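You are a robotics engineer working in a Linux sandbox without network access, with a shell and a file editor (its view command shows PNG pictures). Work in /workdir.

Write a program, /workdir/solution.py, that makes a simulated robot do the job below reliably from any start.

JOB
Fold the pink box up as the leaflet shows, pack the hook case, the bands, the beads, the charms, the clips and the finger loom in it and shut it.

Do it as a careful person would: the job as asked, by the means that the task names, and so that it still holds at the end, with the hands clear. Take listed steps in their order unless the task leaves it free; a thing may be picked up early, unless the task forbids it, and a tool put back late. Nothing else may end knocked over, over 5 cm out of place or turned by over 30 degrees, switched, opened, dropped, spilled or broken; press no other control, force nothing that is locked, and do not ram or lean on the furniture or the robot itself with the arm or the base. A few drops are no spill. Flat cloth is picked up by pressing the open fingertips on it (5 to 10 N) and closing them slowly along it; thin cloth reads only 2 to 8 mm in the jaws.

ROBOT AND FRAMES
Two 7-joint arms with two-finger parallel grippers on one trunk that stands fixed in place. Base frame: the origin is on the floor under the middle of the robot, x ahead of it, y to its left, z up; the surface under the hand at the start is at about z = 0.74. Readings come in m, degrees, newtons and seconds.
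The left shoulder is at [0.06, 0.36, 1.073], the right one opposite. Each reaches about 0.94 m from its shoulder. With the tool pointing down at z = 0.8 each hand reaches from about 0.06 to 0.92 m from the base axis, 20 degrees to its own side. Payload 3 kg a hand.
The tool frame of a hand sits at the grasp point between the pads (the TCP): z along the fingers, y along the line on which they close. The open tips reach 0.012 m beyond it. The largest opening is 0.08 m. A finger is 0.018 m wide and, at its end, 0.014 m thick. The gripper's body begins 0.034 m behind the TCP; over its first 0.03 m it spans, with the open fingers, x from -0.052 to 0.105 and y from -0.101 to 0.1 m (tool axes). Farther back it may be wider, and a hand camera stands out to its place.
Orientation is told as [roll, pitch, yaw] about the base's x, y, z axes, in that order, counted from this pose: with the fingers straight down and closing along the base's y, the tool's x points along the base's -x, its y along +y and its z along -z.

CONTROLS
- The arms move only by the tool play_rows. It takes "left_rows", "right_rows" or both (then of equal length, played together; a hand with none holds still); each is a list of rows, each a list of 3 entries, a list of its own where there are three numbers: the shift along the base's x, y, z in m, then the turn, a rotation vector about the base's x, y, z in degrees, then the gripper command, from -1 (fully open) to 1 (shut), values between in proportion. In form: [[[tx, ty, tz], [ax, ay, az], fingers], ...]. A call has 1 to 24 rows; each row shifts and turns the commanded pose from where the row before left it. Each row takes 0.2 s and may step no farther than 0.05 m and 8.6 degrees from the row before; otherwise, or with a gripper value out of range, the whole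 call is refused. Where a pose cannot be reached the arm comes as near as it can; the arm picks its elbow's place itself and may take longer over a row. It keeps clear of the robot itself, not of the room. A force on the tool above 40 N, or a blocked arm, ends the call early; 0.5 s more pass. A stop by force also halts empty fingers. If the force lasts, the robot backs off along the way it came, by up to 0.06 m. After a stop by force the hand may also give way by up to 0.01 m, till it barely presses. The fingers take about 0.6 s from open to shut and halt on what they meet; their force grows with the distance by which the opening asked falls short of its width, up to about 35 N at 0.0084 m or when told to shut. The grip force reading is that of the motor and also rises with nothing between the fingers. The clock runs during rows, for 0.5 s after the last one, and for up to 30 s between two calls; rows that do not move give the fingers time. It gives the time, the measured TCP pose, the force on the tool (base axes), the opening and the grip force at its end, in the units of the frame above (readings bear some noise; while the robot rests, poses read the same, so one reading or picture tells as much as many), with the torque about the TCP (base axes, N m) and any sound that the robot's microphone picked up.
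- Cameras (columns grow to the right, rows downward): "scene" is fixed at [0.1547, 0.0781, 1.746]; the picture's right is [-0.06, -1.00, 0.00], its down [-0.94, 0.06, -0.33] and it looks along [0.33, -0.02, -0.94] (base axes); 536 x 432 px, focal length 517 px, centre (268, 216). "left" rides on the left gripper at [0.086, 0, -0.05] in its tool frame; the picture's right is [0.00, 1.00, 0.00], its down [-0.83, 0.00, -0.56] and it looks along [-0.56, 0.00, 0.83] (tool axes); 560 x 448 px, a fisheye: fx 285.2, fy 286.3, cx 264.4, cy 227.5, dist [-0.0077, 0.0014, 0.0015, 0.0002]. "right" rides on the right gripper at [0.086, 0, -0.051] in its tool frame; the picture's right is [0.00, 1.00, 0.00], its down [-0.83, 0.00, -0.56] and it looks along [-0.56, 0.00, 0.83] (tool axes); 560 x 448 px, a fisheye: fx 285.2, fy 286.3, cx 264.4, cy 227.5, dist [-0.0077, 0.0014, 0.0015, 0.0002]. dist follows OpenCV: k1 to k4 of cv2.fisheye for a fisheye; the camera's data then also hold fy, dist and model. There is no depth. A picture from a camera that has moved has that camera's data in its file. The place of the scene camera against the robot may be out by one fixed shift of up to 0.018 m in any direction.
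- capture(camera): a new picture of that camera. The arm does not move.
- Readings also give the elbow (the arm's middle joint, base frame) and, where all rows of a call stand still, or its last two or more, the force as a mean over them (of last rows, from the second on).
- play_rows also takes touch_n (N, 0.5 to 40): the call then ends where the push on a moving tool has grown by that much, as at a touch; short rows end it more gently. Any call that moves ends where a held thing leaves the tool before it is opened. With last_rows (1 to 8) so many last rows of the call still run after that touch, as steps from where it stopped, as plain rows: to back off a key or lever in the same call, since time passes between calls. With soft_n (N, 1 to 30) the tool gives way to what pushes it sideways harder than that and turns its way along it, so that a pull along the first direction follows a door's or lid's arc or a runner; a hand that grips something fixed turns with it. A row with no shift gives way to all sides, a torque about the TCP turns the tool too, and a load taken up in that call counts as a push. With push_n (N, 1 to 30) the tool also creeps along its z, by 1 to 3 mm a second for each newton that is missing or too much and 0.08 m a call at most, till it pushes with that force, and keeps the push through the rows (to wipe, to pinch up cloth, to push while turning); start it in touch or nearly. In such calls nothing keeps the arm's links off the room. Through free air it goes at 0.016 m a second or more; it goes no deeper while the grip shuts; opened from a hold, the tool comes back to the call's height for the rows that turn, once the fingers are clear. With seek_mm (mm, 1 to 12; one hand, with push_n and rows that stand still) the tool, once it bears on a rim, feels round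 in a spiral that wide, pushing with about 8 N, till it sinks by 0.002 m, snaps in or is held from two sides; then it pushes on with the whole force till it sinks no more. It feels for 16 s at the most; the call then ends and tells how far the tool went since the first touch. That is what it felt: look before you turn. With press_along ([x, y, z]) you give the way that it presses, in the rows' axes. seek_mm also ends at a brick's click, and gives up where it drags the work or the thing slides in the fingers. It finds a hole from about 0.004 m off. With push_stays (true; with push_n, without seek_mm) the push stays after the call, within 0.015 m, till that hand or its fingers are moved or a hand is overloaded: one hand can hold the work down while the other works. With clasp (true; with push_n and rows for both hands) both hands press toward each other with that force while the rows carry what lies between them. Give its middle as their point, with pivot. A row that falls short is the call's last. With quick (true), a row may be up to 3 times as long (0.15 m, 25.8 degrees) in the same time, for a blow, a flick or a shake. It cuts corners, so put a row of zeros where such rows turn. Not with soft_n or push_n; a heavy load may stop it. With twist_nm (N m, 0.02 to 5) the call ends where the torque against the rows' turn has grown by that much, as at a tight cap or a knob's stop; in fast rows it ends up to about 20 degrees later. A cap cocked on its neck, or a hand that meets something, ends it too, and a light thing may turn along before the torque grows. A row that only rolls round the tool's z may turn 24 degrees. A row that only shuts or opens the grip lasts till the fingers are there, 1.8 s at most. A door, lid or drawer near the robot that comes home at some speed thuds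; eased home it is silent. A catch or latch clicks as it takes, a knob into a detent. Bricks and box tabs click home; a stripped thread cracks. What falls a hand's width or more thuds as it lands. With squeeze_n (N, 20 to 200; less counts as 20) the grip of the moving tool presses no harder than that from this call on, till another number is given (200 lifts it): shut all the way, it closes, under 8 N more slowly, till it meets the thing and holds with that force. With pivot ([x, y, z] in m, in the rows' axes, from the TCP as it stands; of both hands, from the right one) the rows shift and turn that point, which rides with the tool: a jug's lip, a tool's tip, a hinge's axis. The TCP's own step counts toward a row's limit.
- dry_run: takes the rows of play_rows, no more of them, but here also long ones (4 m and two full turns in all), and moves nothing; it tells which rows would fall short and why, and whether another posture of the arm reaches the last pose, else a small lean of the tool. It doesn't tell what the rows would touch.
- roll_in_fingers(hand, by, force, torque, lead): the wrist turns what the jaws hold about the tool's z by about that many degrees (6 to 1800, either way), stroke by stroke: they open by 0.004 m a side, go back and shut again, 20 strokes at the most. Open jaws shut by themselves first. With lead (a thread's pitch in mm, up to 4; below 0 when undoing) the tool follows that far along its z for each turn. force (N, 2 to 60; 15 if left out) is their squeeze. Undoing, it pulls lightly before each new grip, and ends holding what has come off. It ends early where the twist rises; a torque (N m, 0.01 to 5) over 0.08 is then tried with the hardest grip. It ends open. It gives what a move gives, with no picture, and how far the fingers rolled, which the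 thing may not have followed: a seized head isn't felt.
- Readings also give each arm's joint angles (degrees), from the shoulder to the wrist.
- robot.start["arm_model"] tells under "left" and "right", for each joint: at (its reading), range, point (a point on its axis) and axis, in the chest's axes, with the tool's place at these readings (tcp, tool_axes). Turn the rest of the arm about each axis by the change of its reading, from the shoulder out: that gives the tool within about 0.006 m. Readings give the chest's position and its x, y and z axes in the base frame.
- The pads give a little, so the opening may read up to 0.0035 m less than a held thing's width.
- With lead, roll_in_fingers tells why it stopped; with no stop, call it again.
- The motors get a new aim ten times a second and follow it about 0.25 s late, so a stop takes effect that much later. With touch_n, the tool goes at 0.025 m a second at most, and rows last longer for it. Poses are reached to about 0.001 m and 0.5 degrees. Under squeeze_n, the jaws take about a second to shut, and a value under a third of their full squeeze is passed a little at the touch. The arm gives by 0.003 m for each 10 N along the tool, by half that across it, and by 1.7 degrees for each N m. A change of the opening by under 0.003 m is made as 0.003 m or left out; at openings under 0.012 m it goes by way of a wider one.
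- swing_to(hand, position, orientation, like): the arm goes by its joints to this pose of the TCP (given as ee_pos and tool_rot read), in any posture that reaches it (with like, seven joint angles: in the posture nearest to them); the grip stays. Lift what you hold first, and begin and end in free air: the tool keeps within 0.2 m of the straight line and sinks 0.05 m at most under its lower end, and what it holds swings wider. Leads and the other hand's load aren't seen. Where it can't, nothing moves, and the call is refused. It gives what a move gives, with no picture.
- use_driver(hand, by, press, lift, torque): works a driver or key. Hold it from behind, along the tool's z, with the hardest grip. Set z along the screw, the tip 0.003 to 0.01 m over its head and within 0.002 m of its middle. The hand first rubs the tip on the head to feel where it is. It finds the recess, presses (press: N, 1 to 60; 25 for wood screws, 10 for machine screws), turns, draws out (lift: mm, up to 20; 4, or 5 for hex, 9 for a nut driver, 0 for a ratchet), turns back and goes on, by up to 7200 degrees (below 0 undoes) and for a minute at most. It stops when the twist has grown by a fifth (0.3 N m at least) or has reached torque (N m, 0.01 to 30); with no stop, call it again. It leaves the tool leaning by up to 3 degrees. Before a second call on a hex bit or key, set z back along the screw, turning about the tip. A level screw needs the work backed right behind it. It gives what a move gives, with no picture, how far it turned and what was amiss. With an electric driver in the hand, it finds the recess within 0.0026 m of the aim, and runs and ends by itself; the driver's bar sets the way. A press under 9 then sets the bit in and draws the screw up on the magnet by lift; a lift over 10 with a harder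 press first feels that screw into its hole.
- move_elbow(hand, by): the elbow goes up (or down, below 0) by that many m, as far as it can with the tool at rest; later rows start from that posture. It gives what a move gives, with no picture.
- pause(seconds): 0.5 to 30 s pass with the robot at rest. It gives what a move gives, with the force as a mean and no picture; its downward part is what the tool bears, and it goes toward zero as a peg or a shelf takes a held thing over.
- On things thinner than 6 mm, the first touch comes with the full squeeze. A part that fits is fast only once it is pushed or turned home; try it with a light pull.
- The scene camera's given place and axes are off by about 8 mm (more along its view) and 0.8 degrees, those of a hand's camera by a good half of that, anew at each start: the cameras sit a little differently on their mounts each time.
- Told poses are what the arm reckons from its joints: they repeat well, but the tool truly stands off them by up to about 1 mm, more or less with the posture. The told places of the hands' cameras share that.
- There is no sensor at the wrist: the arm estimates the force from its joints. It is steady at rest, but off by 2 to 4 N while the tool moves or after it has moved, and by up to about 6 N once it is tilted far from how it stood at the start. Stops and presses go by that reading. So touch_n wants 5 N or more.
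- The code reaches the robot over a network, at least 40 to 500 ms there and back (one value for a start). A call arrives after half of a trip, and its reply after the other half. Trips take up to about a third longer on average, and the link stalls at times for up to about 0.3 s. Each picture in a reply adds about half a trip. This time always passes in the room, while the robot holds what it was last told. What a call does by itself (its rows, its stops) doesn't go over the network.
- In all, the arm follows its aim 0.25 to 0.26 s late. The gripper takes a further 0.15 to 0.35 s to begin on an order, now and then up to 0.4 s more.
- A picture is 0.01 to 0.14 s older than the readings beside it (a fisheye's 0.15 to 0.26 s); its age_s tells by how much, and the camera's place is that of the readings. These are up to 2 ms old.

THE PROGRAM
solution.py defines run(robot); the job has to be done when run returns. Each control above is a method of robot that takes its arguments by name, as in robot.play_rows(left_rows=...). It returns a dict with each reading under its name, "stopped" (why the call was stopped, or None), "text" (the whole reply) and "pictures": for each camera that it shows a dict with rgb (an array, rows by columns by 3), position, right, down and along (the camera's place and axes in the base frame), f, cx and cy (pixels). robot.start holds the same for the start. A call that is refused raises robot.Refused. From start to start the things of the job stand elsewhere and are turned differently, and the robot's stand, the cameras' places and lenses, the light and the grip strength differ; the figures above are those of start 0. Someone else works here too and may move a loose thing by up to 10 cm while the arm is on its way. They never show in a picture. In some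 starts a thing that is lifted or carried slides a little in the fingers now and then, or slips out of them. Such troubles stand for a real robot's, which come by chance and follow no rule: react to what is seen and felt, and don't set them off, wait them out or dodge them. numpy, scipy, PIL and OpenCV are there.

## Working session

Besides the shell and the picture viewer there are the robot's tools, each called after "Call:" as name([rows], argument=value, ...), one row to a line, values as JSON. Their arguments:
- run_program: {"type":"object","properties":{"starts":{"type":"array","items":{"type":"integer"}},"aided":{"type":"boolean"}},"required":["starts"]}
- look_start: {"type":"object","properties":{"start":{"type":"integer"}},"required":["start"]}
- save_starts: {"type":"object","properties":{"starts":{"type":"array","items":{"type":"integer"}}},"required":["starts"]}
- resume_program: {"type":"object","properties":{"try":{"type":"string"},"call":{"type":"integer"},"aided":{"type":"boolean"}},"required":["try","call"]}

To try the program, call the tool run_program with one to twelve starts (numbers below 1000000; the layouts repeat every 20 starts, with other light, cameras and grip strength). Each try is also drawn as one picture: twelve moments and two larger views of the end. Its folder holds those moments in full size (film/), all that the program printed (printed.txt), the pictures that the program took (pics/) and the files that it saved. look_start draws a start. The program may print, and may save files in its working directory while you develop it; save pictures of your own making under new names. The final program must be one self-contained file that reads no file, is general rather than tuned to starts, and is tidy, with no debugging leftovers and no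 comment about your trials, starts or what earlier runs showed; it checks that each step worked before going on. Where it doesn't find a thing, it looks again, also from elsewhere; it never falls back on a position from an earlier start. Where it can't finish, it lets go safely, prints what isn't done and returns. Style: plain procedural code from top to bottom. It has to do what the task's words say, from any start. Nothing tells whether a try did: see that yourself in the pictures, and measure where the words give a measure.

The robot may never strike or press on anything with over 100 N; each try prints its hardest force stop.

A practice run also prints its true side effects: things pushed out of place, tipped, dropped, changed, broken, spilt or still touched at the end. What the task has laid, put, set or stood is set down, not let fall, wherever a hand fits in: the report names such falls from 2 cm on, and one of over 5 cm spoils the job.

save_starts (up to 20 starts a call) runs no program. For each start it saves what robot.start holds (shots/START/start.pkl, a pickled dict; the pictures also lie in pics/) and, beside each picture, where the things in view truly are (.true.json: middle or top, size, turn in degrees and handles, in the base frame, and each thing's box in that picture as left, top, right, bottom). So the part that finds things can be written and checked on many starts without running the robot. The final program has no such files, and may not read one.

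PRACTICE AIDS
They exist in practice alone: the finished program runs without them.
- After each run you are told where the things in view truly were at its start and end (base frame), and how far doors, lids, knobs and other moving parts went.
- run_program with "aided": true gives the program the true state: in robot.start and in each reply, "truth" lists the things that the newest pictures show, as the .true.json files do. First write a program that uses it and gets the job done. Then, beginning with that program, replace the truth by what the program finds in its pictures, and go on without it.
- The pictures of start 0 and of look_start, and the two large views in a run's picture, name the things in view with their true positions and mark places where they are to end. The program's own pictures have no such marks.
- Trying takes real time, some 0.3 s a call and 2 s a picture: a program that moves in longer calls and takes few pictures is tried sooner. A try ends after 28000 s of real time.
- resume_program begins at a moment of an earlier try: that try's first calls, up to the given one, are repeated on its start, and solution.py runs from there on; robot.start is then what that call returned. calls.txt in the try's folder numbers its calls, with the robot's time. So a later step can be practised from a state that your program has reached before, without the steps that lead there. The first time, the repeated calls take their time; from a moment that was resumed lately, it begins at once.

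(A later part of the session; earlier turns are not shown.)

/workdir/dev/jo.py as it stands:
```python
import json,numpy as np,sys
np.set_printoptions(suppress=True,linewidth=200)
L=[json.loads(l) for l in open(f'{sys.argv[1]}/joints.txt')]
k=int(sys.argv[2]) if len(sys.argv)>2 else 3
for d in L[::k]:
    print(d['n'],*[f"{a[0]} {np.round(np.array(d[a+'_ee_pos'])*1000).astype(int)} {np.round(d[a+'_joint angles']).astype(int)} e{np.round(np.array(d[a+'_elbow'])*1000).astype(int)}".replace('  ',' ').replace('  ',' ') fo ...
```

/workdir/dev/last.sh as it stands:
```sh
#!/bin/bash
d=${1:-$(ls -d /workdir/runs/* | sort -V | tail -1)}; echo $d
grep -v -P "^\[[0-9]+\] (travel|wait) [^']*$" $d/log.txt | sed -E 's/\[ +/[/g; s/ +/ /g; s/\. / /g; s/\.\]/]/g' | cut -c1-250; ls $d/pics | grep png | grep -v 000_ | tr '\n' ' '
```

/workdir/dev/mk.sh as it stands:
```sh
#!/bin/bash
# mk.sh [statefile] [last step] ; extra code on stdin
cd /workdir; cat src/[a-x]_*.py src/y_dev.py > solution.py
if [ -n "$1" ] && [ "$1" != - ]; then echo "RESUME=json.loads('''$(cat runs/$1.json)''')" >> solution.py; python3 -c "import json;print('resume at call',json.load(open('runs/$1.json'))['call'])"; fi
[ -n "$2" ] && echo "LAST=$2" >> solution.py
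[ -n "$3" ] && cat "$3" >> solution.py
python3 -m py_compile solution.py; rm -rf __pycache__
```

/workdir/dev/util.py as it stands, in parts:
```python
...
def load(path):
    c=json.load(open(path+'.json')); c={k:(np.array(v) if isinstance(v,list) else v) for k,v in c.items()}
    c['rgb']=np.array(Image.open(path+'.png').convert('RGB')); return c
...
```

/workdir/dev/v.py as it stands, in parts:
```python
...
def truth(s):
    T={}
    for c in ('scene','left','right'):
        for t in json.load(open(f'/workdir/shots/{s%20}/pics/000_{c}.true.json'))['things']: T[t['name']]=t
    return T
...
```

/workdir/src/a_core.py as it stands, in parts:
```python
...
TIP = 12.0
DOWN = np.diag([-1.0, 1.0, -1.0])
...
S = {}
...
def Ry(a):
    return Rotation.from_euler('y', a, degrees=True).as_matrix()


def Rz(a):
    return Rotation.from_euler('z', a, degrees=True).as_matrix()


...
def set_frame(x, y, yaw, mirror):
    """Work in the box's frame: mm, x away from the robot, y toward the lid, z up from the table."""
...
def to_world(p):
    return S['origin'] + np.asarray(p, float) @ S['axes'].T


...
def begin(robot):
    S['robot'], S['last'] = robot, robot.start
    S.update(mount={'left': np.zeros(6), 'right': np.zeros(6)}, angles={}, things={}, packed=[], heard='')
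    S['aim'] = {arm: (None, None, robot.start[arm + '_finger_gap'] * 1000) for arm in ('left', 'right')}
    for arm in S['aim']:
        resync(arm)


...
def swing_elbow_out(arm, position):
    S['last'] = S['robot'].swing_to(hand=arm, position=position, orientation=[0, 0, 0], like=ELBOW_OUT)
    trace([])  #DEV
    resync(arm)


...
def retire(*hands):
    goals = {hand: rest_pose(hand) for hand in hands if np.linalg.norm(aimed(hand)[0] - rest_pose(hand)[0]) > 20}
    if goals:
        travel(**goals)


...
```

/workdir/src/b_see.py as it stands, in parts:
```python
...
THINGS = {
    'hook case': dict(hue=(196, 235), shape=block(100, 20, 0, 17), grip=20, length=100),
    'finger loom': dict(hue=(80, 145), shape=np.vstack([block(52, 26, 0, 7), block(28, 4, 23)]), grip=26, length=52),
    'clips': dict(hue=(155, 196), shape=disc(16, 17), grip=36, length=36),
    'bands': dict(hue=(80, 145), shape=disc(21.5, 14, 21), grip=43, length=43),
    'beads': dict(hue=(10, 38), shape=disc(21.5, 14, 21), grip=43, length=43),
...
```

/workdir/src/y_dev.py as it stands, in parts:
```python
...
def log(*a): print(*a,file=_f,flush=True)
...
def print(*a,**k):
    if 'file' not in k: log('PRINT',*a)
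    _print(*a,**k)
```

```bash
cd /workdir; python3 - <<'E'
import pickle,numpy as np
M=pickle.load(open('/workdir/shots/0/start.pkl','rb'))['arm_model']
print(M['right']['range'])
exec(open('/workdir/dev/v.py').read())
for s in range(20):
    T=truth(s); o=[]
    for n in THINGS:
        if n in T:
            x,y=np.array(T[n]['centre'][:2])*1000; d=np.hypot(x-60,abs(y)-360)
            if d<335 or d>690: o.append(f"{n}({x:.0f},{y:.0f}) d{d:.0f} yaw{T[n]['yaw']:.0f}")
        else: o.append(n+'?')
    print(s,*o)
E
cat > /tmp/x.py <<'E'
def run(robot):
    begin(robot); set_frame(0,0,0,1)
    swing_elbow_out('left',[0.5,0.2,0.98]); swing_elbow_out('right',[0.5,-0.2,0.98])
    retire('front','lid')
    for x,y in ((266,-317),(291,-231),(294,-354),(299,-435),(260,-234),(330,-340),(360,-340)):
        for z in (4.5,70):
          for lean in (0,15,30):
            for yaw in (0,90):
                rad=np.degrees(np.arctan2(y+360,x-60))
                tilt=Rz(rad)@Ry(lean)@Rz(-rad)@Rz(yaw); axes=tilt@DOWN
                tcp=to_world([x,y,z])-TIP*axes[:,2]
                p0,A0,_=S['aim']['right']
                mid=np.array([p0[0],p0[1],tcp[2]])
                rows=[[((mid-p0)/1000).tolist(),Rotation.from_matrix(axes@A0.T).as_rotvec(degrees=True).tolist(),-1],[((tcp-mid)/1000).tolist(),[0,0,0],-1]]
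                r=robot.dry_run(right_rows=rows); log(x,y,z,lean,yaw,r['text'].replace('\n',' | ')[:420])
E
dev/mk.sh - "" /tmp/x.py
```

```text
[[-164.0, 164.0], [-99.0, 99.0], [-164.0, 164.0], [6.0, 174.0], [-164.0, 164.0], [-33.0, 179.0], [-209.0, 119.0]]
0
1
2 clips(367,-353) d307 yaw-118 bands(314,225) d288 yaw-45
3
4
5 charms(757,229) d709 yaw68
6 finger loom(352,-252) d311 yaw-109 beads(382,446) d333 yaw-19
7 finger loom(356,-253) d315 yaw25 clips(280,-238) d252 yaw170 bands(278,280) d232 yaw161 charms(366,335) d307 yaw-110
8
9 bands(357,463) d314 yaw56
10 beads(299,435) d250 yaw-51 charms(383,415) d328 yaw42
11
12 bands(755,349) d695 yaw77
13 hook case(366,-398) d308 yaw-105
14
15 clips(291,-231) d265 yaw111 beads(294,354) d234 yaw80 charms(260,234) d236 yaw177
16 finger loom(371,-287) d319 yaw32 bands(323,355) d263 yaw44
17
18 hook case(342,-243) d305 yaw-64 finger loom(348,-395) d290 yaw126 clips(266,-317) d210 yaw9 bands(305,217) d284 yaw-74
19 finger loom(314,-269) d270 yaw134 clips(292,-154) d310 yaw4 bands(353,449) d306 yaw-5
```

Call:
run_program(starts=[0], aided=true)

```text
start 0: the program ran to its end; ended at 33 s after 87 calls; force stops 0; side effects: none; picture: runs/067_start0/film.png
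truly, at the start (base frame, m): pink box middle [0.547, -0.035, 0.741], turned -3.0 degrees; hook case middle [0.468, -0.328, 0.748], turned 177.0 degrees; pink box inside top [0.547, -0.034, 0.743], turned -3.0 degrees; bands middle [0.43, 0.358, 0.75], turned -51.0 degrees; beads middle [0.73, 0.337, 0.75], turned 147.0 degrees; charms middle [0.5, 0.336, 0.75], turned 171.0 degrees; clips middle [0.497, -0.255, 0.748], turned -115.0 degrees; finger loom middle [0.58, -0.271, 0.751], turned -18.0 degrees; pink box wall top middle [0.54, -0.157, 0.741], turned to -0.0 degrees (shut 90.0, open 0.0); pink box inner wall middle [0.538, -0.184, 0.741], turned to 0.0 degrees (shut 90.0, open 0.0); pink box front wall middle [0.541, -0.13, 0.741], turned to -0.0 degrees (shut 90.0, open 0.0); pink box lid flap middle [0.563, 0.235, 0.741], turned to 0.0 degrees (shut 90.0, open 0.0); pink box left front ear middle [0.436, -0.126, 0.741], turned to -0.0 degrees (shut 90.0, open 0.0); pink box right front ear middle [0.646, -0.139, 0.741], turned to -0.0 degrees (shut 90.0, open 0.0); pink box lid middle [0.558, 0.15, 0.741], turned to 0.0 degrees (shut 90.0, open 0.0); pink box left side middle [0.442, -0.029, 0.741], turned to -0.0 degrees (shut 90.0, open 0.0)
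truly, at the end (base frame, m): pink box middle [0.547, -0.035, 0.741], turned -3.0 degrees; hook case middle [0.468, -0.328, 0.748], turned 177.0 degrees; pink box inside top [0.547, -0.034, 0.743], turned -3.0 degrees; bands middle [0.43, 0.358, 0.75], turned -51.0 degrees; beads middle [0.73, 0.337, 0.75], turned 147.0 degrees; charms middle [0.5, 0.336, 0.75], turned 171.0 degrees; clips middle [0.497, -0.255, 0.748], turned -115.0 degrees; finger loom middle [0.58, -0.271, 0.751], turned -18.0 degrees; pink box lid flap middle [0.563, 0.235, 0.741], turned to 0.0 degrees (shut 90.0, open 0.0); pink box inner wall middle [0.538, -0.184, 0.741], turned to 0.0 degrees (shut 90.0, open 0.0); pink box left lid wing middle [0.463, 0.158, 0.741], turned to 0.0 degrees (shut 90.0, open 0.0); pink box wall top middle [0.54, -0.157, 0.741], turned to -0.0 degrees (shut 90.0, open 0.0); pink box left front ear middle [0.436, -0.126, 0.741], turned to -0.0 degrees (shut 90.0, open 0.0); pink box lid middle [0.558, 0.15, 0.741], turned to 0.0 degrees (shut 90.0, open 0.0); pink box front wall middle [0.541, -0.13, 0.741], turned to -0.0 degrees (shut 90.0, open 0.0); pink box left back ear middle [0.448, 0.065, 0.741], turned to 0.0 degrees (shut 90.0, open 0.0)
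truly, parts that move: pink box wall top turns from 90 (shut) to 0 (open) degrees: -0 at the start, -0 to -0 on the way, -0 at the end; pink box inner wall turns from 90 (shut) to 0 (open) degrees: 0 at the start, 0 to 0 on the way, 0 at the end; pink box front wall turns from 90 (shut) to 0 (open) degrees: -0 at the start, -0 to -0 on the way, -0 at the end; pink box lid flap turns from 90 (shut) to 0 (open) degrees: 0 at the start, 0 to 0 on the way, 0 at the end; pink box left front ear turns from 90 (shut) to 0 (open) degrees: -0 at the start, -0 to -0 on the way, -0 at the end; pink box right front ear turns from 90 (shut) to 0 (open) degrees: -0 at the start, -0 to -0 on the way, -0 at the end; pink box lid turns from 90 (shut) to 0 (open) degrees: 0 at the start, 0 to 0 on the way, 0 at the end; pink box left side turns from 90 (shut) to 0 (open) degrees: -0 at the start, -0 to -0 on the way, -0 at the end
```

```bash
cd /workdir; sed -n '4,8p' runs/067_start0/log.txt; echo; grep -v '^\[' runs/067_start0/log.txt | awk '$5==0' | sed -E "s/dry run[^|:]*[|:]//; s/the arm would meet the robot's body/BODY/g; s/\(1 is at the shoulder\)//g" | cut -c1-250
```

```text
266 -317 4.5 0 0 every row is in reach
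266 -317 4.5 0 90 every row is in reach
266 -317 4.5 15 0 every row is in reach
266 -317 4.5 15 90 every row is in reach
266 -317 4.5 30 0 every row is in reach

266 -317 4.5 0 0 every row is in reach
266 -317 4.5 15 0 every row is in reach
266 -317 4.5 30 0 every row is in reach
266 -317 70 0 0 right hand would fall short: row 2 (row 2: BODY; short by 0.081 m and 0.0 degrees; another posture of the arm reaches the last pose)
266 -317 70 15 0 right hand would fall short: row 2 (row 2: BODY; short by 0.021 m and 0.0 degrees; another posture of the arm reaches the last pose)
266 -317 70 30 0 every row is in reach
291 -231 4.5 0 0 every row is in reach
291 -231 4.5 15 0 every row is in reach
291 -231 4.5 30 0 every row is in reach
291 -231 70 0 0 right hand would fall short: row 2 (row 2: BODY; short by 0.033 m and 0.0 degrees; another posture of the arm reaches the last pose)
291 -231 70 15 0 every row is in reach
291 -231 70 30 0 every row is in reach
294 -354 4.5 0 0 every row is in reach
294 -354 4.5 15 0 every row is in reach
294 -354 4.5 30 0 every row is in reach
294 -354 70 0 0 right hand would fall short: row 2 (row 2: BODY; short by 0.049 m and 0.0 degrees; another posture of the arm reaches the last pose)
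294 -354 70 15 0 every row is in reach
294 -354 70 30 0 every row is in reach
299 -435 4.5 0 0 every row is in reach
299 -435 4.5 15 0 every row is in reach
299 -435 4.5 30 0 every row is in reach
299 -435 70 0 0 right hand would fall short: row 2 (row 2: BODY; short by 0.045 m and 0.0 degrees; another posture of the arm reaches the last pose)
299 -435 70 15 0 every row is in reach
299 -435 70 30 0 every row is in reach
260 -234 4.5 0 0 every row is in reach
260 -234 4.5 15 0 every row is in reach
260 -234 4.5 30 0 every row is in reach
260 -234 70 0 0 right hand would fall short: row 2 (row 2: BODY; short by 0.076 m and 0.0 degrees; another posture of the arm reaches the last pose)
260 -234 70 15 0 every row is in reach
260 -234 70 30 0 every row is in reach
330 -340 4.5 0 0 every row is in reach
330 -340 4.5 15 0 every row is in reach
330 -340 4.5 30 0 every row is in reach
330 -340 70 0 0 right hand would fall short: row 2 (row 2: BODY; short by 0.02 m and 0.0 degrees; another posture of the arm reaches the last pose)
330 -340 70 15 0 every row is in reach
330 -340 70 30 0 every row is in reach
360 -340 4.5 0 0 every row is in reach
360 -340 4.5 15 0 every row is in reach
360 -340 4.5 30 0 every row is in reach
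360 -340 70 0 0 every row is in reach
360 -340 70 15 0 every row is in reach
360 -340 70 30 0 every row is in reach
```

```bash
cd /workdir; dev/last.sh runs/066_start8 | sed -n '/^\[37[7-9]\]/,$p' | cut -c1-170 | head -60; echo; dev/last.sh runs/066_start14 | sed -n '/^\[367\]/,/^\[380\]/p' | cut -c1-170; echo; dev/last.sh runs/066_start0 | sed -n '/STEP 2/,/fasi=5/p' | grep -v -E "cap|travel" | cut -c1-150
```

```text
[377] travel<retire l[-84.4 451.5 171.2] F[1 0 0] g60 |[0 0 1] -0 0
[378] travel<hold_down f[-0.4 145.4 32.4] F[2 0 -1] g70 |[0 0 1] -0 0
[379] travel<hold_down f[0.2 144.6 12.4] F[1 0 -1] g70 |[0 0 1] -0 0
[380] hold_down<crease_flap f[0.2 144.7 5.5] F[-2 -2 12] g70 |[0 0 1] -0 0
[381] hold_down<crease_flap f[0.2 144.7 5.3] F[-4 -4 26] g70 |[0 0 1] -0 0
[382] travel<catch_edge l[-1.6 306 28.6] F[0 1 0] g20 |[0 0 1] -0 0
[383] travel<catch_edge l[-1.4 305.8 9 ] F[0 1 0] g20 |[0 0 1] -0 0
[384] catch_edge<raise_edge l[-1.1 306.6 2.1] F[0 -1 0] g20 |[0 0 2] -0 0
[385] catch_edge<raise_edge l[-0.8 300.4 2.1] F[-4 17 3] g20 |[0 0 2] -0 0
[386] catch_edge<raise_edge l[-0.8 299.7 7.2] F[-1 15 -1] g19 fl=6 |[0 0 2] -0 0
[387] catch_edge<raise_edge l[-0.7 299.3 9.4] F[-2 16 -2] g20 fl=10 |[0 0 1] -0 0
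[388] catch_edge<raise_edge l[1 295.5 9.3] F[-1 17 -1] g19 fl=18 |[0 -1 2] -0 0
[389] raise_edge<crease_flap l[-1 258.9 31.2] F[-2 4 0] g20 fl=91 |[0 -1 1] -0 0
[390] ease_off<crease_flap l[0.4 293.4 23.8] F[0 1 1] g20 fl=45 |[0 -1 2] -0 0
[391] travel<pictures f[-0.7 -150.5 189.3] F[2 -1 -1] g80 l[-0.3 200.3 190.9] F[0 0 -2] g80 |[0 -1 2] -0 0
[392] cap right |[0 -1 2] -0 0
[393] cap left |[0 -1 2] -0 0
[393] SEEN [536.4 -113.5 0.1] 0.84 err [0.4 -0.5] 0.1 fl=46/45
[393] STEP 7 t=725
[394] travel<hold_tray f[-0 -73.1 77.8] F[1 0 -2] g59 |[0 0 2] -0 0
[395] travel<hold_tray f[-0.4 -73.4 57.4] F[-1 0 0] g59 |[0 0 2] -0 0
[396] hold_tray<raise_back f[0.2 -73.4 48.4] F[-1 0 17] g59 |[0 0 1] -0 0
[397] travel<raise_back l[-0.4 295.7 31 ] F[-1 3 0] g50 |[0 0 1] -0 0
[398] travel<raise_back l[-0.6 295.6 10.1] F[1 2 1] g50 |[0 0 1] -0 0
[399] raise_back<shut l[0.1 272.4 26.1] F[-1 2 2] g50 fl=54 |[0 0 1] -0 0
[400] raise_back<shut l[-0.5 70.3 191.1] F[-1 2 0] g50 |[0 0 1] -0 0
[401] raise_back<shut l[-0.4 14.4 183.3] F[0 1 -1] g50 |[0 0 1] -0 0
[402] wait<raise_back |[0 0 1] -0 0
[403] raise_back<shut l[-0.4 224.2 136.3] F[0 1 0] g50 |[0 0 1] -0 0
[404] raise_back<shut l[-0.1 249.3 136 ] F[-1 2 0] g50 |[0 0 1] -0 0
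[405] close_lid<shut l[-0.3 255 60.3] F[-2 3 1] g80 |[0 0 1] -0 0
[406] close_lid<shut l[-0.3 61.5 125.7] F[-1 3 1] g80 |[0 0 1] -0 0
[407] close_lid<shut l[-0.8 50.7 75.9] F[1 1 2] g80 |[0 0 1] -0 0
[408] close_lid<shut f[-0.4 -80 110.8] F[1 -1 0] g50 l[0.3 41.6 66.1] F[0 2 2] g80 |[0 0 1] -0 0
[409] close_lid<shut f[-0.5 -78.5 101.6] F[2 1 -2] g50 l[0.2 41.6 66 ] F[1 1 0] g80 |[0 0 1] -0 0
[410] close_lid<shut f[-0.1 -74.4 90.2] F[1 0 -2] g50 l[-0.7 41.4 66.1] F[1 2 1] g80 |[0 0 1] -0 0
[411] close_lid<shut f[-0.1 -68.4 78.3] F[0 -1 0] g50 l[-1.1 40.9 65.1] F[0 2 0] g80 |[0 0 1] -0 0
[412] close_lid<shut f[-0.7 -65.1 71.4] F[0 0 0] g50 l[-0.5 40.5 63.4] F[0 3 1] g80 |[0 0 1] -0 0
[413] close_lid<shut f[-0.5 -65.1 64.3] F[1 -1 -1] g50 l[-0.5 39.7 62.3] F[0 1 -2] g80 |[0 0 1] -0 0
[414] close_lid<shut f[-0.4 -66 57 ] F[0 0 0] g50 l[-0.7 39 60.4] F[-1 1 0] g80 |[0 0 1] -0 0
[415] close_lid<shut f[-0.5 -66.4 54.6] F[2 1 -2] g50 l[-0.9 38.1 59.8] F[1 2 0] g80 |[0 0 1] -0 0
[416] close_lid<shut l[-0.8 37.4 56.6] F[1 2 -1] g80 |[0 0 1] -0 0
[417] close_lid<shut f[-0.4 -127 69.8] F[0 -1 -1] g50 |[0 0 1] -0 0
[418] close_lid<shut l[-1 35.3 46.1] F[0 1 0] g80 |[0 0 1] -0 0
[419] wait<close_lid |[0 0 1] -0 0
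[420] close_lid<shut l[-0.5 39.1 67 ] F[0 0 -1] g80 |[0 0 1] -0 0
[421] travel<pictures f[-0.9 -150.4 188.8] F[2 -1 -2] g80 l[-0.8 200.8 191.7] F[0 1 -1] g80 li=-2 fl=45 |[0 0 1] -0 0
[422] cap right li=-2 fl=45 |[0 0 1] -0 0
[423] cap left li=-2 fl=45 |[0 0 1] -0 0
[423] SEEN [537 -113.7 -0.4] 0.60 err [1 -0.7] -0.4 
[424] travel<pictures f[-120.2 -21.2 118.1] F[2 0 -1] g80 l[-90.8 453 171.4] F[-1 2 0] g60 bawa=3 |[-1 1 1] 0 0
[425] cap right bawa=3 |[-1 1 1] 0 0
[426] cap left bawa=3 |[-1 1 1] 0 0
PRINT The box is folded, packed and shut.
[427] travel<retire f[-85.8 -227.7 167.6] F[4 2 0] g59 fl=45 |[-1 1 1] 0 0
END t=801 fasi=89 nesi=89 fafrea=90 nefrea=90 fabaea=92 nebaea=92 frwa=89 wato=88 inwa=91 bawa=3 li=-2 fawi=90 newi=92 fl=45
005_left.png 006_right.png 009_left.png 010_right.png 012_left.png 013_right.png 016_left.png 017_right.png 021_right.png 026_right.png 029_right.png 036_right.png 041_ri

[367] cap left |[0 -2 2] -0 0
[367] SEEN [539.6 -112 0.4] 0.88 err [0.6 -0 ] 0.4 fl=42/43
[367] STEP 7 t=630
[368] travel<hold_tray f[0.1 -73 78.3] F[2 -2 1] g60 |[-1 0 2] -0 0
[369] travel<hold_tray f[-0.2 -72.3 58.4] F[1 -1 2] g60 |[-1 0 2] -0 0
[370] hold_tray<raise_back f[0.2 -72.4 49.6] F[1 -1 22] g60 |[-1 0 2] -0 0
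[371] travel<raise_back l[-1.4 294.6 27.7] F[-1 1 0] g50 |[-1 0 1] -0 0
[372] travel<raise_back l[-1.8 295.3 8 ] F[-1 0 0] g50 |[-1 0 1] -0 0
[373] raise_back<shut l[-1.3 272.1 23.7] F[0 2 1] g50 fl=53 |[-1 0 1] -0 0
[374] raise_back<shut l[-1.5 70.2 188.5] F[-1 2 2] g50 li=12 fl=54 |[-1 0 1] -0 0
[375] raise_back<shut l[-1.4 14 180.2] F[-1 1 2] g50 li=20 |[-1 0 2] -0 0
[376] wait<raise_back li=20 |[-1 0 2] -0 0
[377] raise_back<shut l[-2 223.8 133.6] F[0 1 1] g50 li=7 |[-1 0 1] -0 0
[378] raise_back<shut l[-1.5 248.7 133.4] F[0 1 1] g50 |[-1 0 1] -0 0
[379] close_lid<shut l[-1.1 255.3 57 ] F[-1 1 2] g80 li=7 |[-1 0 1] -0 0
[380] close_lid<shut l[0 61.2 122.8] F[-1 3 2] g80 li=26 |[-1 0 2] -0 0

[71] STEP 2 t=106
[75] hold_down<pin_beside l[-53.9 0.7 6.7] F[-1 6 19] g70 |[1 0 1] -0 0
[76] hold_down<pin_beside l[-53.9 0.6 6.6] F[-2 8 25] g70 |[1 0 1] -0 0
[79] catch_edge<raise_edge f[145.3 1.1 2.1] F[1 0 0] g20 |[1 0 1] -0 0
[80] catch_edge<raise_edge f[133.6 1.5 2.6] F[2 0 2] g19 |[0 -1 1] -0 0
[81] catch_edge<raise_edge f[128 1.3 2.8] F[6 -1 4] g20 |[0 -1 1] -0 0
[82] catch_edge<raise_edge f[124 1.1 2.6] F[5 -1 3] g19 |[0 -1 1] -0 0
[83] catch_edge<raise_edge f[119.1 1.6 2.6] F[6 -1 4] g20 |[0 -1 1] -0 0
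[84] catch_edge<raise_edge f[113 1.7 5.1] F[2 -1 -3] g20 |[0 -1 1] -0 0
[85] raise_edge<start_side f[133.2 1.1 4.8] F[0 0 -1] g20 |[0 -1 1] -0 0
[88] catch_edge<raise_edge f[146 0.7 2.4] F[1 -1 -1] g20 |[0 -1 1] -0 0
[89] catch_edge<raise_edge f[137.8 0.7 3.2] F[10 2 -2] g20 |[0 -1 1] -0 0
[90] catch_edge<raise_edge f[131.9 1.2 2.9] F[4 0 0] g20 |[0 -1 1] -0 0
[91] catch_edge<raise_edge f[126.4 1.5 3 ] F[4 0 0] g19 |[0 -1 1] -0 0
[92] catch_edge<raise_edge f[120.4 1.3 3 ] F[3 0 1] g20 |[0 -1 1] -0 0
[93] catch_edge<raise_edge f[115.1 1.4 5.9] F[1 1 0] g20 |[0 -1 1] -0 0
[94] raise_edge<start_side f[135.1 0.7 6.1] F[0 -2 0] g20 |[0 -1 1] -0 0
PRINT Trying again: the far side would not come up from the table.
[95] attempt<fold_sides l[-53.6 0.8 11.8] F[0 1 -1] g70 f[135 0.7 20.9] F[1 -1 -2] g20 |[0 -1 1] -0 0
[98] SEEN [539.4 -36.7 -1.8] 0.95 err [-0.6 0.3] 0.2 fasi=-0/0 nesi=0/0
[102] hold_down<pin_beside l[-53.4 0.8 6.6] F[-1 6 18] g70 |[1 0 1] -0 0
[103] hold_down<pin_beside l[-53.4 0.8 6.5] F[-2 7 26] g70 |[1 0 1] -0 0
[106] catch_edge<raise_edge f[145.2 1.3 3 ] F[0 -1 3] g20 |[1 0 1] -0 0
[107] catch_edge<raise_edge f[133.5 1.1 2.8] F[3 -2 2] g20 |[1 0 1] -0 0
[108] catch_edge<raise_edge f[128.4 0.9 3 ] F[2 0 2] g20 |[1 0 1] -0 0
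[109] catch_edge<raise_edge f[123.5 1 3 ] F[4 -1 1] g20 |[1 0 1] -0 0
[110] catch_edge<raise_edge f[119.1 1.4 3.1] F[3 -1 0] g20 |[1 0 1] -0 0
[111] catch_edge<raise_edge f[113.6 1 6.2] F[1 -2 -2] g20 |[1 0 1] -0 0
[112] raise_edge<start_side f[133.8 0.8 6 ] F[0 0 -1] g20 |[1 0 1] -0 0
[115] catch_edge<raise_edge f[145.2 1.4 2.9] F[2 -1 1] g20 |[1 0 1] -0 0
[116] catch_edge<raise_edge f[134.4 0.9 3.1] F[5 -1 0] g20 |[1 0 1] -0 0
[117] catch_edge<raise_edge f[128.9 0.9 2.9] F[3 -1 0] g20 |[1 0 1] -0 0
[118] catch_edge<raise_edge f[123.3 1.2 2.8] F[4 1 0] g20 |[1 0 1] -0 0
[119] catch_edge<raise_edge f[118.2 1.3 3.1] F[5 -1 1] g20 |[1 0 1] -0 0
[120] catch_edge<raise_edge f[113 0.9 6.6] F[2 -2 -2] g20 |[1 0 1] -0 0
[121] raise_edge<start_side f[132.4 0.9 6.5] F[0 -1 -1] g20 |[1 0 1] -0 0
PRINT Trying again: the far side would not come up from the table.
[122] attempt<fold_sides l[-54.7 0.1 11.5] F[1 1 -1] g70 f[132.1 0.5 21.8] F[2 -2 -1] g20 |[0 0 2] -0 0
[125] SEEN [538.8 -37.3 -1.8] 0.95 err [-0.2 -0.3] 0.2 fasi=-0/0 nesi=-0/0
[129] hold_down<pin_beside l[-54.8 0.4 6.7] F[-1 5 19] g70 |[0 -1 1] -0 0
[130] hold_down<pin_beside l[-54.7 0.3 6.7] F[-1 7 27] g70 |[0 -1 1] -0 0
[133] catch_edge<raise_edge f[145.8 1.1 3.4] F[3 0 1] g20 |[0 -1 1] -0 0
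[134] catch_edge<raise_edge f[135.2 0.8 3.6] F[5 -1 0] g20 |[0 -1 1] -0 0
[135] catch_edge<raise_edge f[128.8 1.3 3.4] F[5 0 -1] g20 |[0 -1 1] -0 0
[136] catch_edge<raise_edge f[123.3 1.9 3.6] F[5 -1 -1] g20 |[1 -1 1] -0 0
[137] catch_edge<raise_edge f[118.1 1.5 3.5] F[5 1 1] g20 |[1 -1 1] -0 0
[138] catch_edge<raise_edge f[111.8 1.9 6.6] F[2 0 0] g20 |[1 -1 1] -0 0
[139] raise_edge<start_side f[132 1.6 6.7] F[1 0 0] g20 |[1 -1 1] -0 0
[142] catch_edge<raise_edge f[145.5 0.8 0.2] F[1 -1 1] g20 |[1 -1 1] -0 0
[143] catch_edge<raise_edge f[137.9 -0.2 1.6] F[11 2 0] g20 |[0 -2 1] -0 0
[144] catch_edge<raise_edge f[136.9 -0.7 1.6] F[13 2 0] g20 |[-1 -2 1] -0 0
[145] catch_edge<raise_edge f[136.1 -1.2 7.3] F[11 1 -2] g20 fasi=8 |[-2 -3 1] -0 0
[146] catch_edge<raise_edge f[135.8 -1.1 8.7] F[14 2 -3] g20 fasi=10 |[-2 -3 1] -0 0
[147] catch_edge<raise_edge f[132 -2.7 9.8] F[17 -2 -3] g20 fasi=17 |[-3 -3 1] -0 0
[148] raise_edge<start_side f[77.7 -0.2 37.3] F[5 0 0] g20 fasi=104 |[-3 -3 1] -0 0
[149] ease_off<start_side f[128.1 -0.1 33.4] F[1 1 0] g20 fasi=52 |[-3 -3 1] -0 0
```

```bash
cd /workdir; dev/last.sh runs/066_start19 | sed -n '/^\[6[3-9]\]/,/STEP 2/p' | grep -E "slide|SEEN|SWING" | cut -c1-170; python3 dev/jo.py runs/066_start19 1 | sed -n '/^8[0-9] /p'
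```

```text
[64] SEEN [389.1 62.9 25.8] 0.95 err [-0.9 1.9] -0.2 
[67] hold_down<slide_blank f[0.8 -110.3 3.2] F[-2 -1 10] g70 |[0 -1 1] 0 0
[68] hold_down<slide_blank f[0.8 -110.3 3.2] F[-2 -1 10] g70 |[0 -1 1] 0 0
[70] hold_down<slide_blank l[1 199.5 166.2] F[-2 -3 2] g70 |[0 -1 1] 0 0
[71] hold_down<slide_blank l[1 199.5 166.2] F[-2 -2 2] g70 |[0 -1 1] 0 0
[72] hold_down<slide_blank l[1 199.5 166.2] F[-2 -3 2] g70 |[0 -1 1] 0 0
[73] hold_down<slide_blank l[1 199.5 166.2] F[-2 -3 2] g70 |[0 -1 1] 0 0
[74] hold_down<slide_blank l[1 199.5 166.2] F[-2 -3 2] g70 |[0 -1 1] 0 0
[75] slide_blank<attempt l[10.5 108.8 166.4] F[-2 -1 0] g70 f[-123.7 -168.7 3.2] F[4 2 9] g69 |[-53 -52 2] -15 0
[76] slide_blank<attempt l[10.2 108.6 190 ] F[0 -2 2] g70 f[-125.5 -171 19.7] F[0 0 0] g70 |[-54 -53 2] -15 0
[79] SEEN [362.8 -6.6 11.4] 0.99 err [-0.2 1.4] 0.4 
[82] hold_down<slide_blank f[1.2 -110.2 3.3] F[-1 -2 11] g70 |[0 -1 1] -0 0
[83] hold_down<slide_blank f[1.2 -110.2 3.4] F[-1 -2 9] g70 |[0 -1 1] -0 0
[86] hold_down<slide_blank l[0.7 200.1 3.1] F[-2 -2 13] g70 |[0 -1 1] -0 0
[87] hold_down<slide_blank l[0.7 200.1 3.2] F[-2 -3 9] g70 |[0 -1 2] -0 0
[88] slide_blank<attempt l[7.6 190 3.2] F[-5 -1 11] g70 f[-12.3 -118.3 3.5] F[-1 -1 0] g70 ['stopped in row 3 (left hand): the force on the tool passed its limit at 40 N 
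SWING left
[94] SEEN [357.1 -15.9 8.1] 0.97 err [-0.9 1.1] 0.1 
[97] hold_down<slide_blank f[-0.2 -110.4 3.1] F[-3 -2 11] g70 |[1 -1 1] -0 0
[98] hold_down<slide_blank f[-0.2 -110.4 3.2] F[-2 -2 9] g70 |[1 -1 1] -0 0
[101] hold_down<slide_blank l[0.3 199.9 2.8] F[-1 0 17] g70 |[1 0 1] -0 0
[102] hold_down<slide_blank l[0.3 199.9 2.9] F[0 0 13] g70 |[1 0 1] -0 0
[103] slide_blank<attempt l[12.7 185.9 3.4] F[-2 -3 1] g70 f[-19.1 -121.6 3.5] F[-1 0 0] g70 ['stopped in row 4 (left hand): the force on the tool passed its limit at 40 
SWING left
[109] SEEN [351.4 -28.4 3.4] 0.96 err [-0.6 1.6] 0.4 
[115] SEEN [351.5 -28.3 3.5] 0.97 err [-0.5 1.7] 0.5 
80 r [ 385 -114 781] [-54 77 75 145 -96 71 -10] e[ 310 -564 1121] l [ 351 165 1112] [-89 56 136 145 -36 83 -23] e[ 121 587 1300]
81 r [ 386 -114 762] [-52 78 72 144 -98 69 -10] e[ 315 -560 1114] l [ 351 165 1112] [-89 56 136 145 -36 83 -23] e[ 121 587 1300]
82 r [ 386 -114 755] [-52 79 71 144 -99 69 -10] e[ 315 -560 1108] l [ 350 165 1112] [-89 56 136 145 -36 83 -23] e[ 121 587 1300]
83 r [ 386 -114 755] [-52 79 71 144 -99 69 -10] e[ 316 -560 1108] l [ 350 165 1112] [-89 56 136 145 -36 83 -23] e[ 121 587 1300]
84 r [ 386 -114 755] [-52 79 71 144 -99 69 -10] e[ 316 -560 1108] l [323 190 782] [-16 14 33 164 -61 9 -2] e[ 211 356 1362]
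85 r [ 386 -114 755] [-52 79 71 144 -99 69 -10] e[ 316 -560 1108] l [324 190 762] [ -9 20 24 160 -74 8 10] e[ 240 353 1346]
86 r [ 386 -114 755] [-52 79 71 144 -99 69 -10] e[ 316 -560 1108] l [324 190 755] [ -7 21 22 158 -78 8 14] e[ 249 352 1339]
87 r [ 386 -114 755] [-52 79 71 144 -99 69 -10] e[ 316 -560 1108] l [324 190 755] [ -7 21 22 158 -78 8 14] e[ 249 352 1340]
88 r [ 374 -125 756] [ -54 78 70 146 -100 69 -5] e[ 307 -570 1113] l [333 181 755] [ -8 22 24 157 -75 9 7] e[ 251 352 1338]
89 r [ 373 -126 770] [-55 77 73 148 -98 69 -5] e[ 303 -572 1122] l [333 182 770] [-12 18 29 160 -66 10 -1] e[ 233 354 1350]
```

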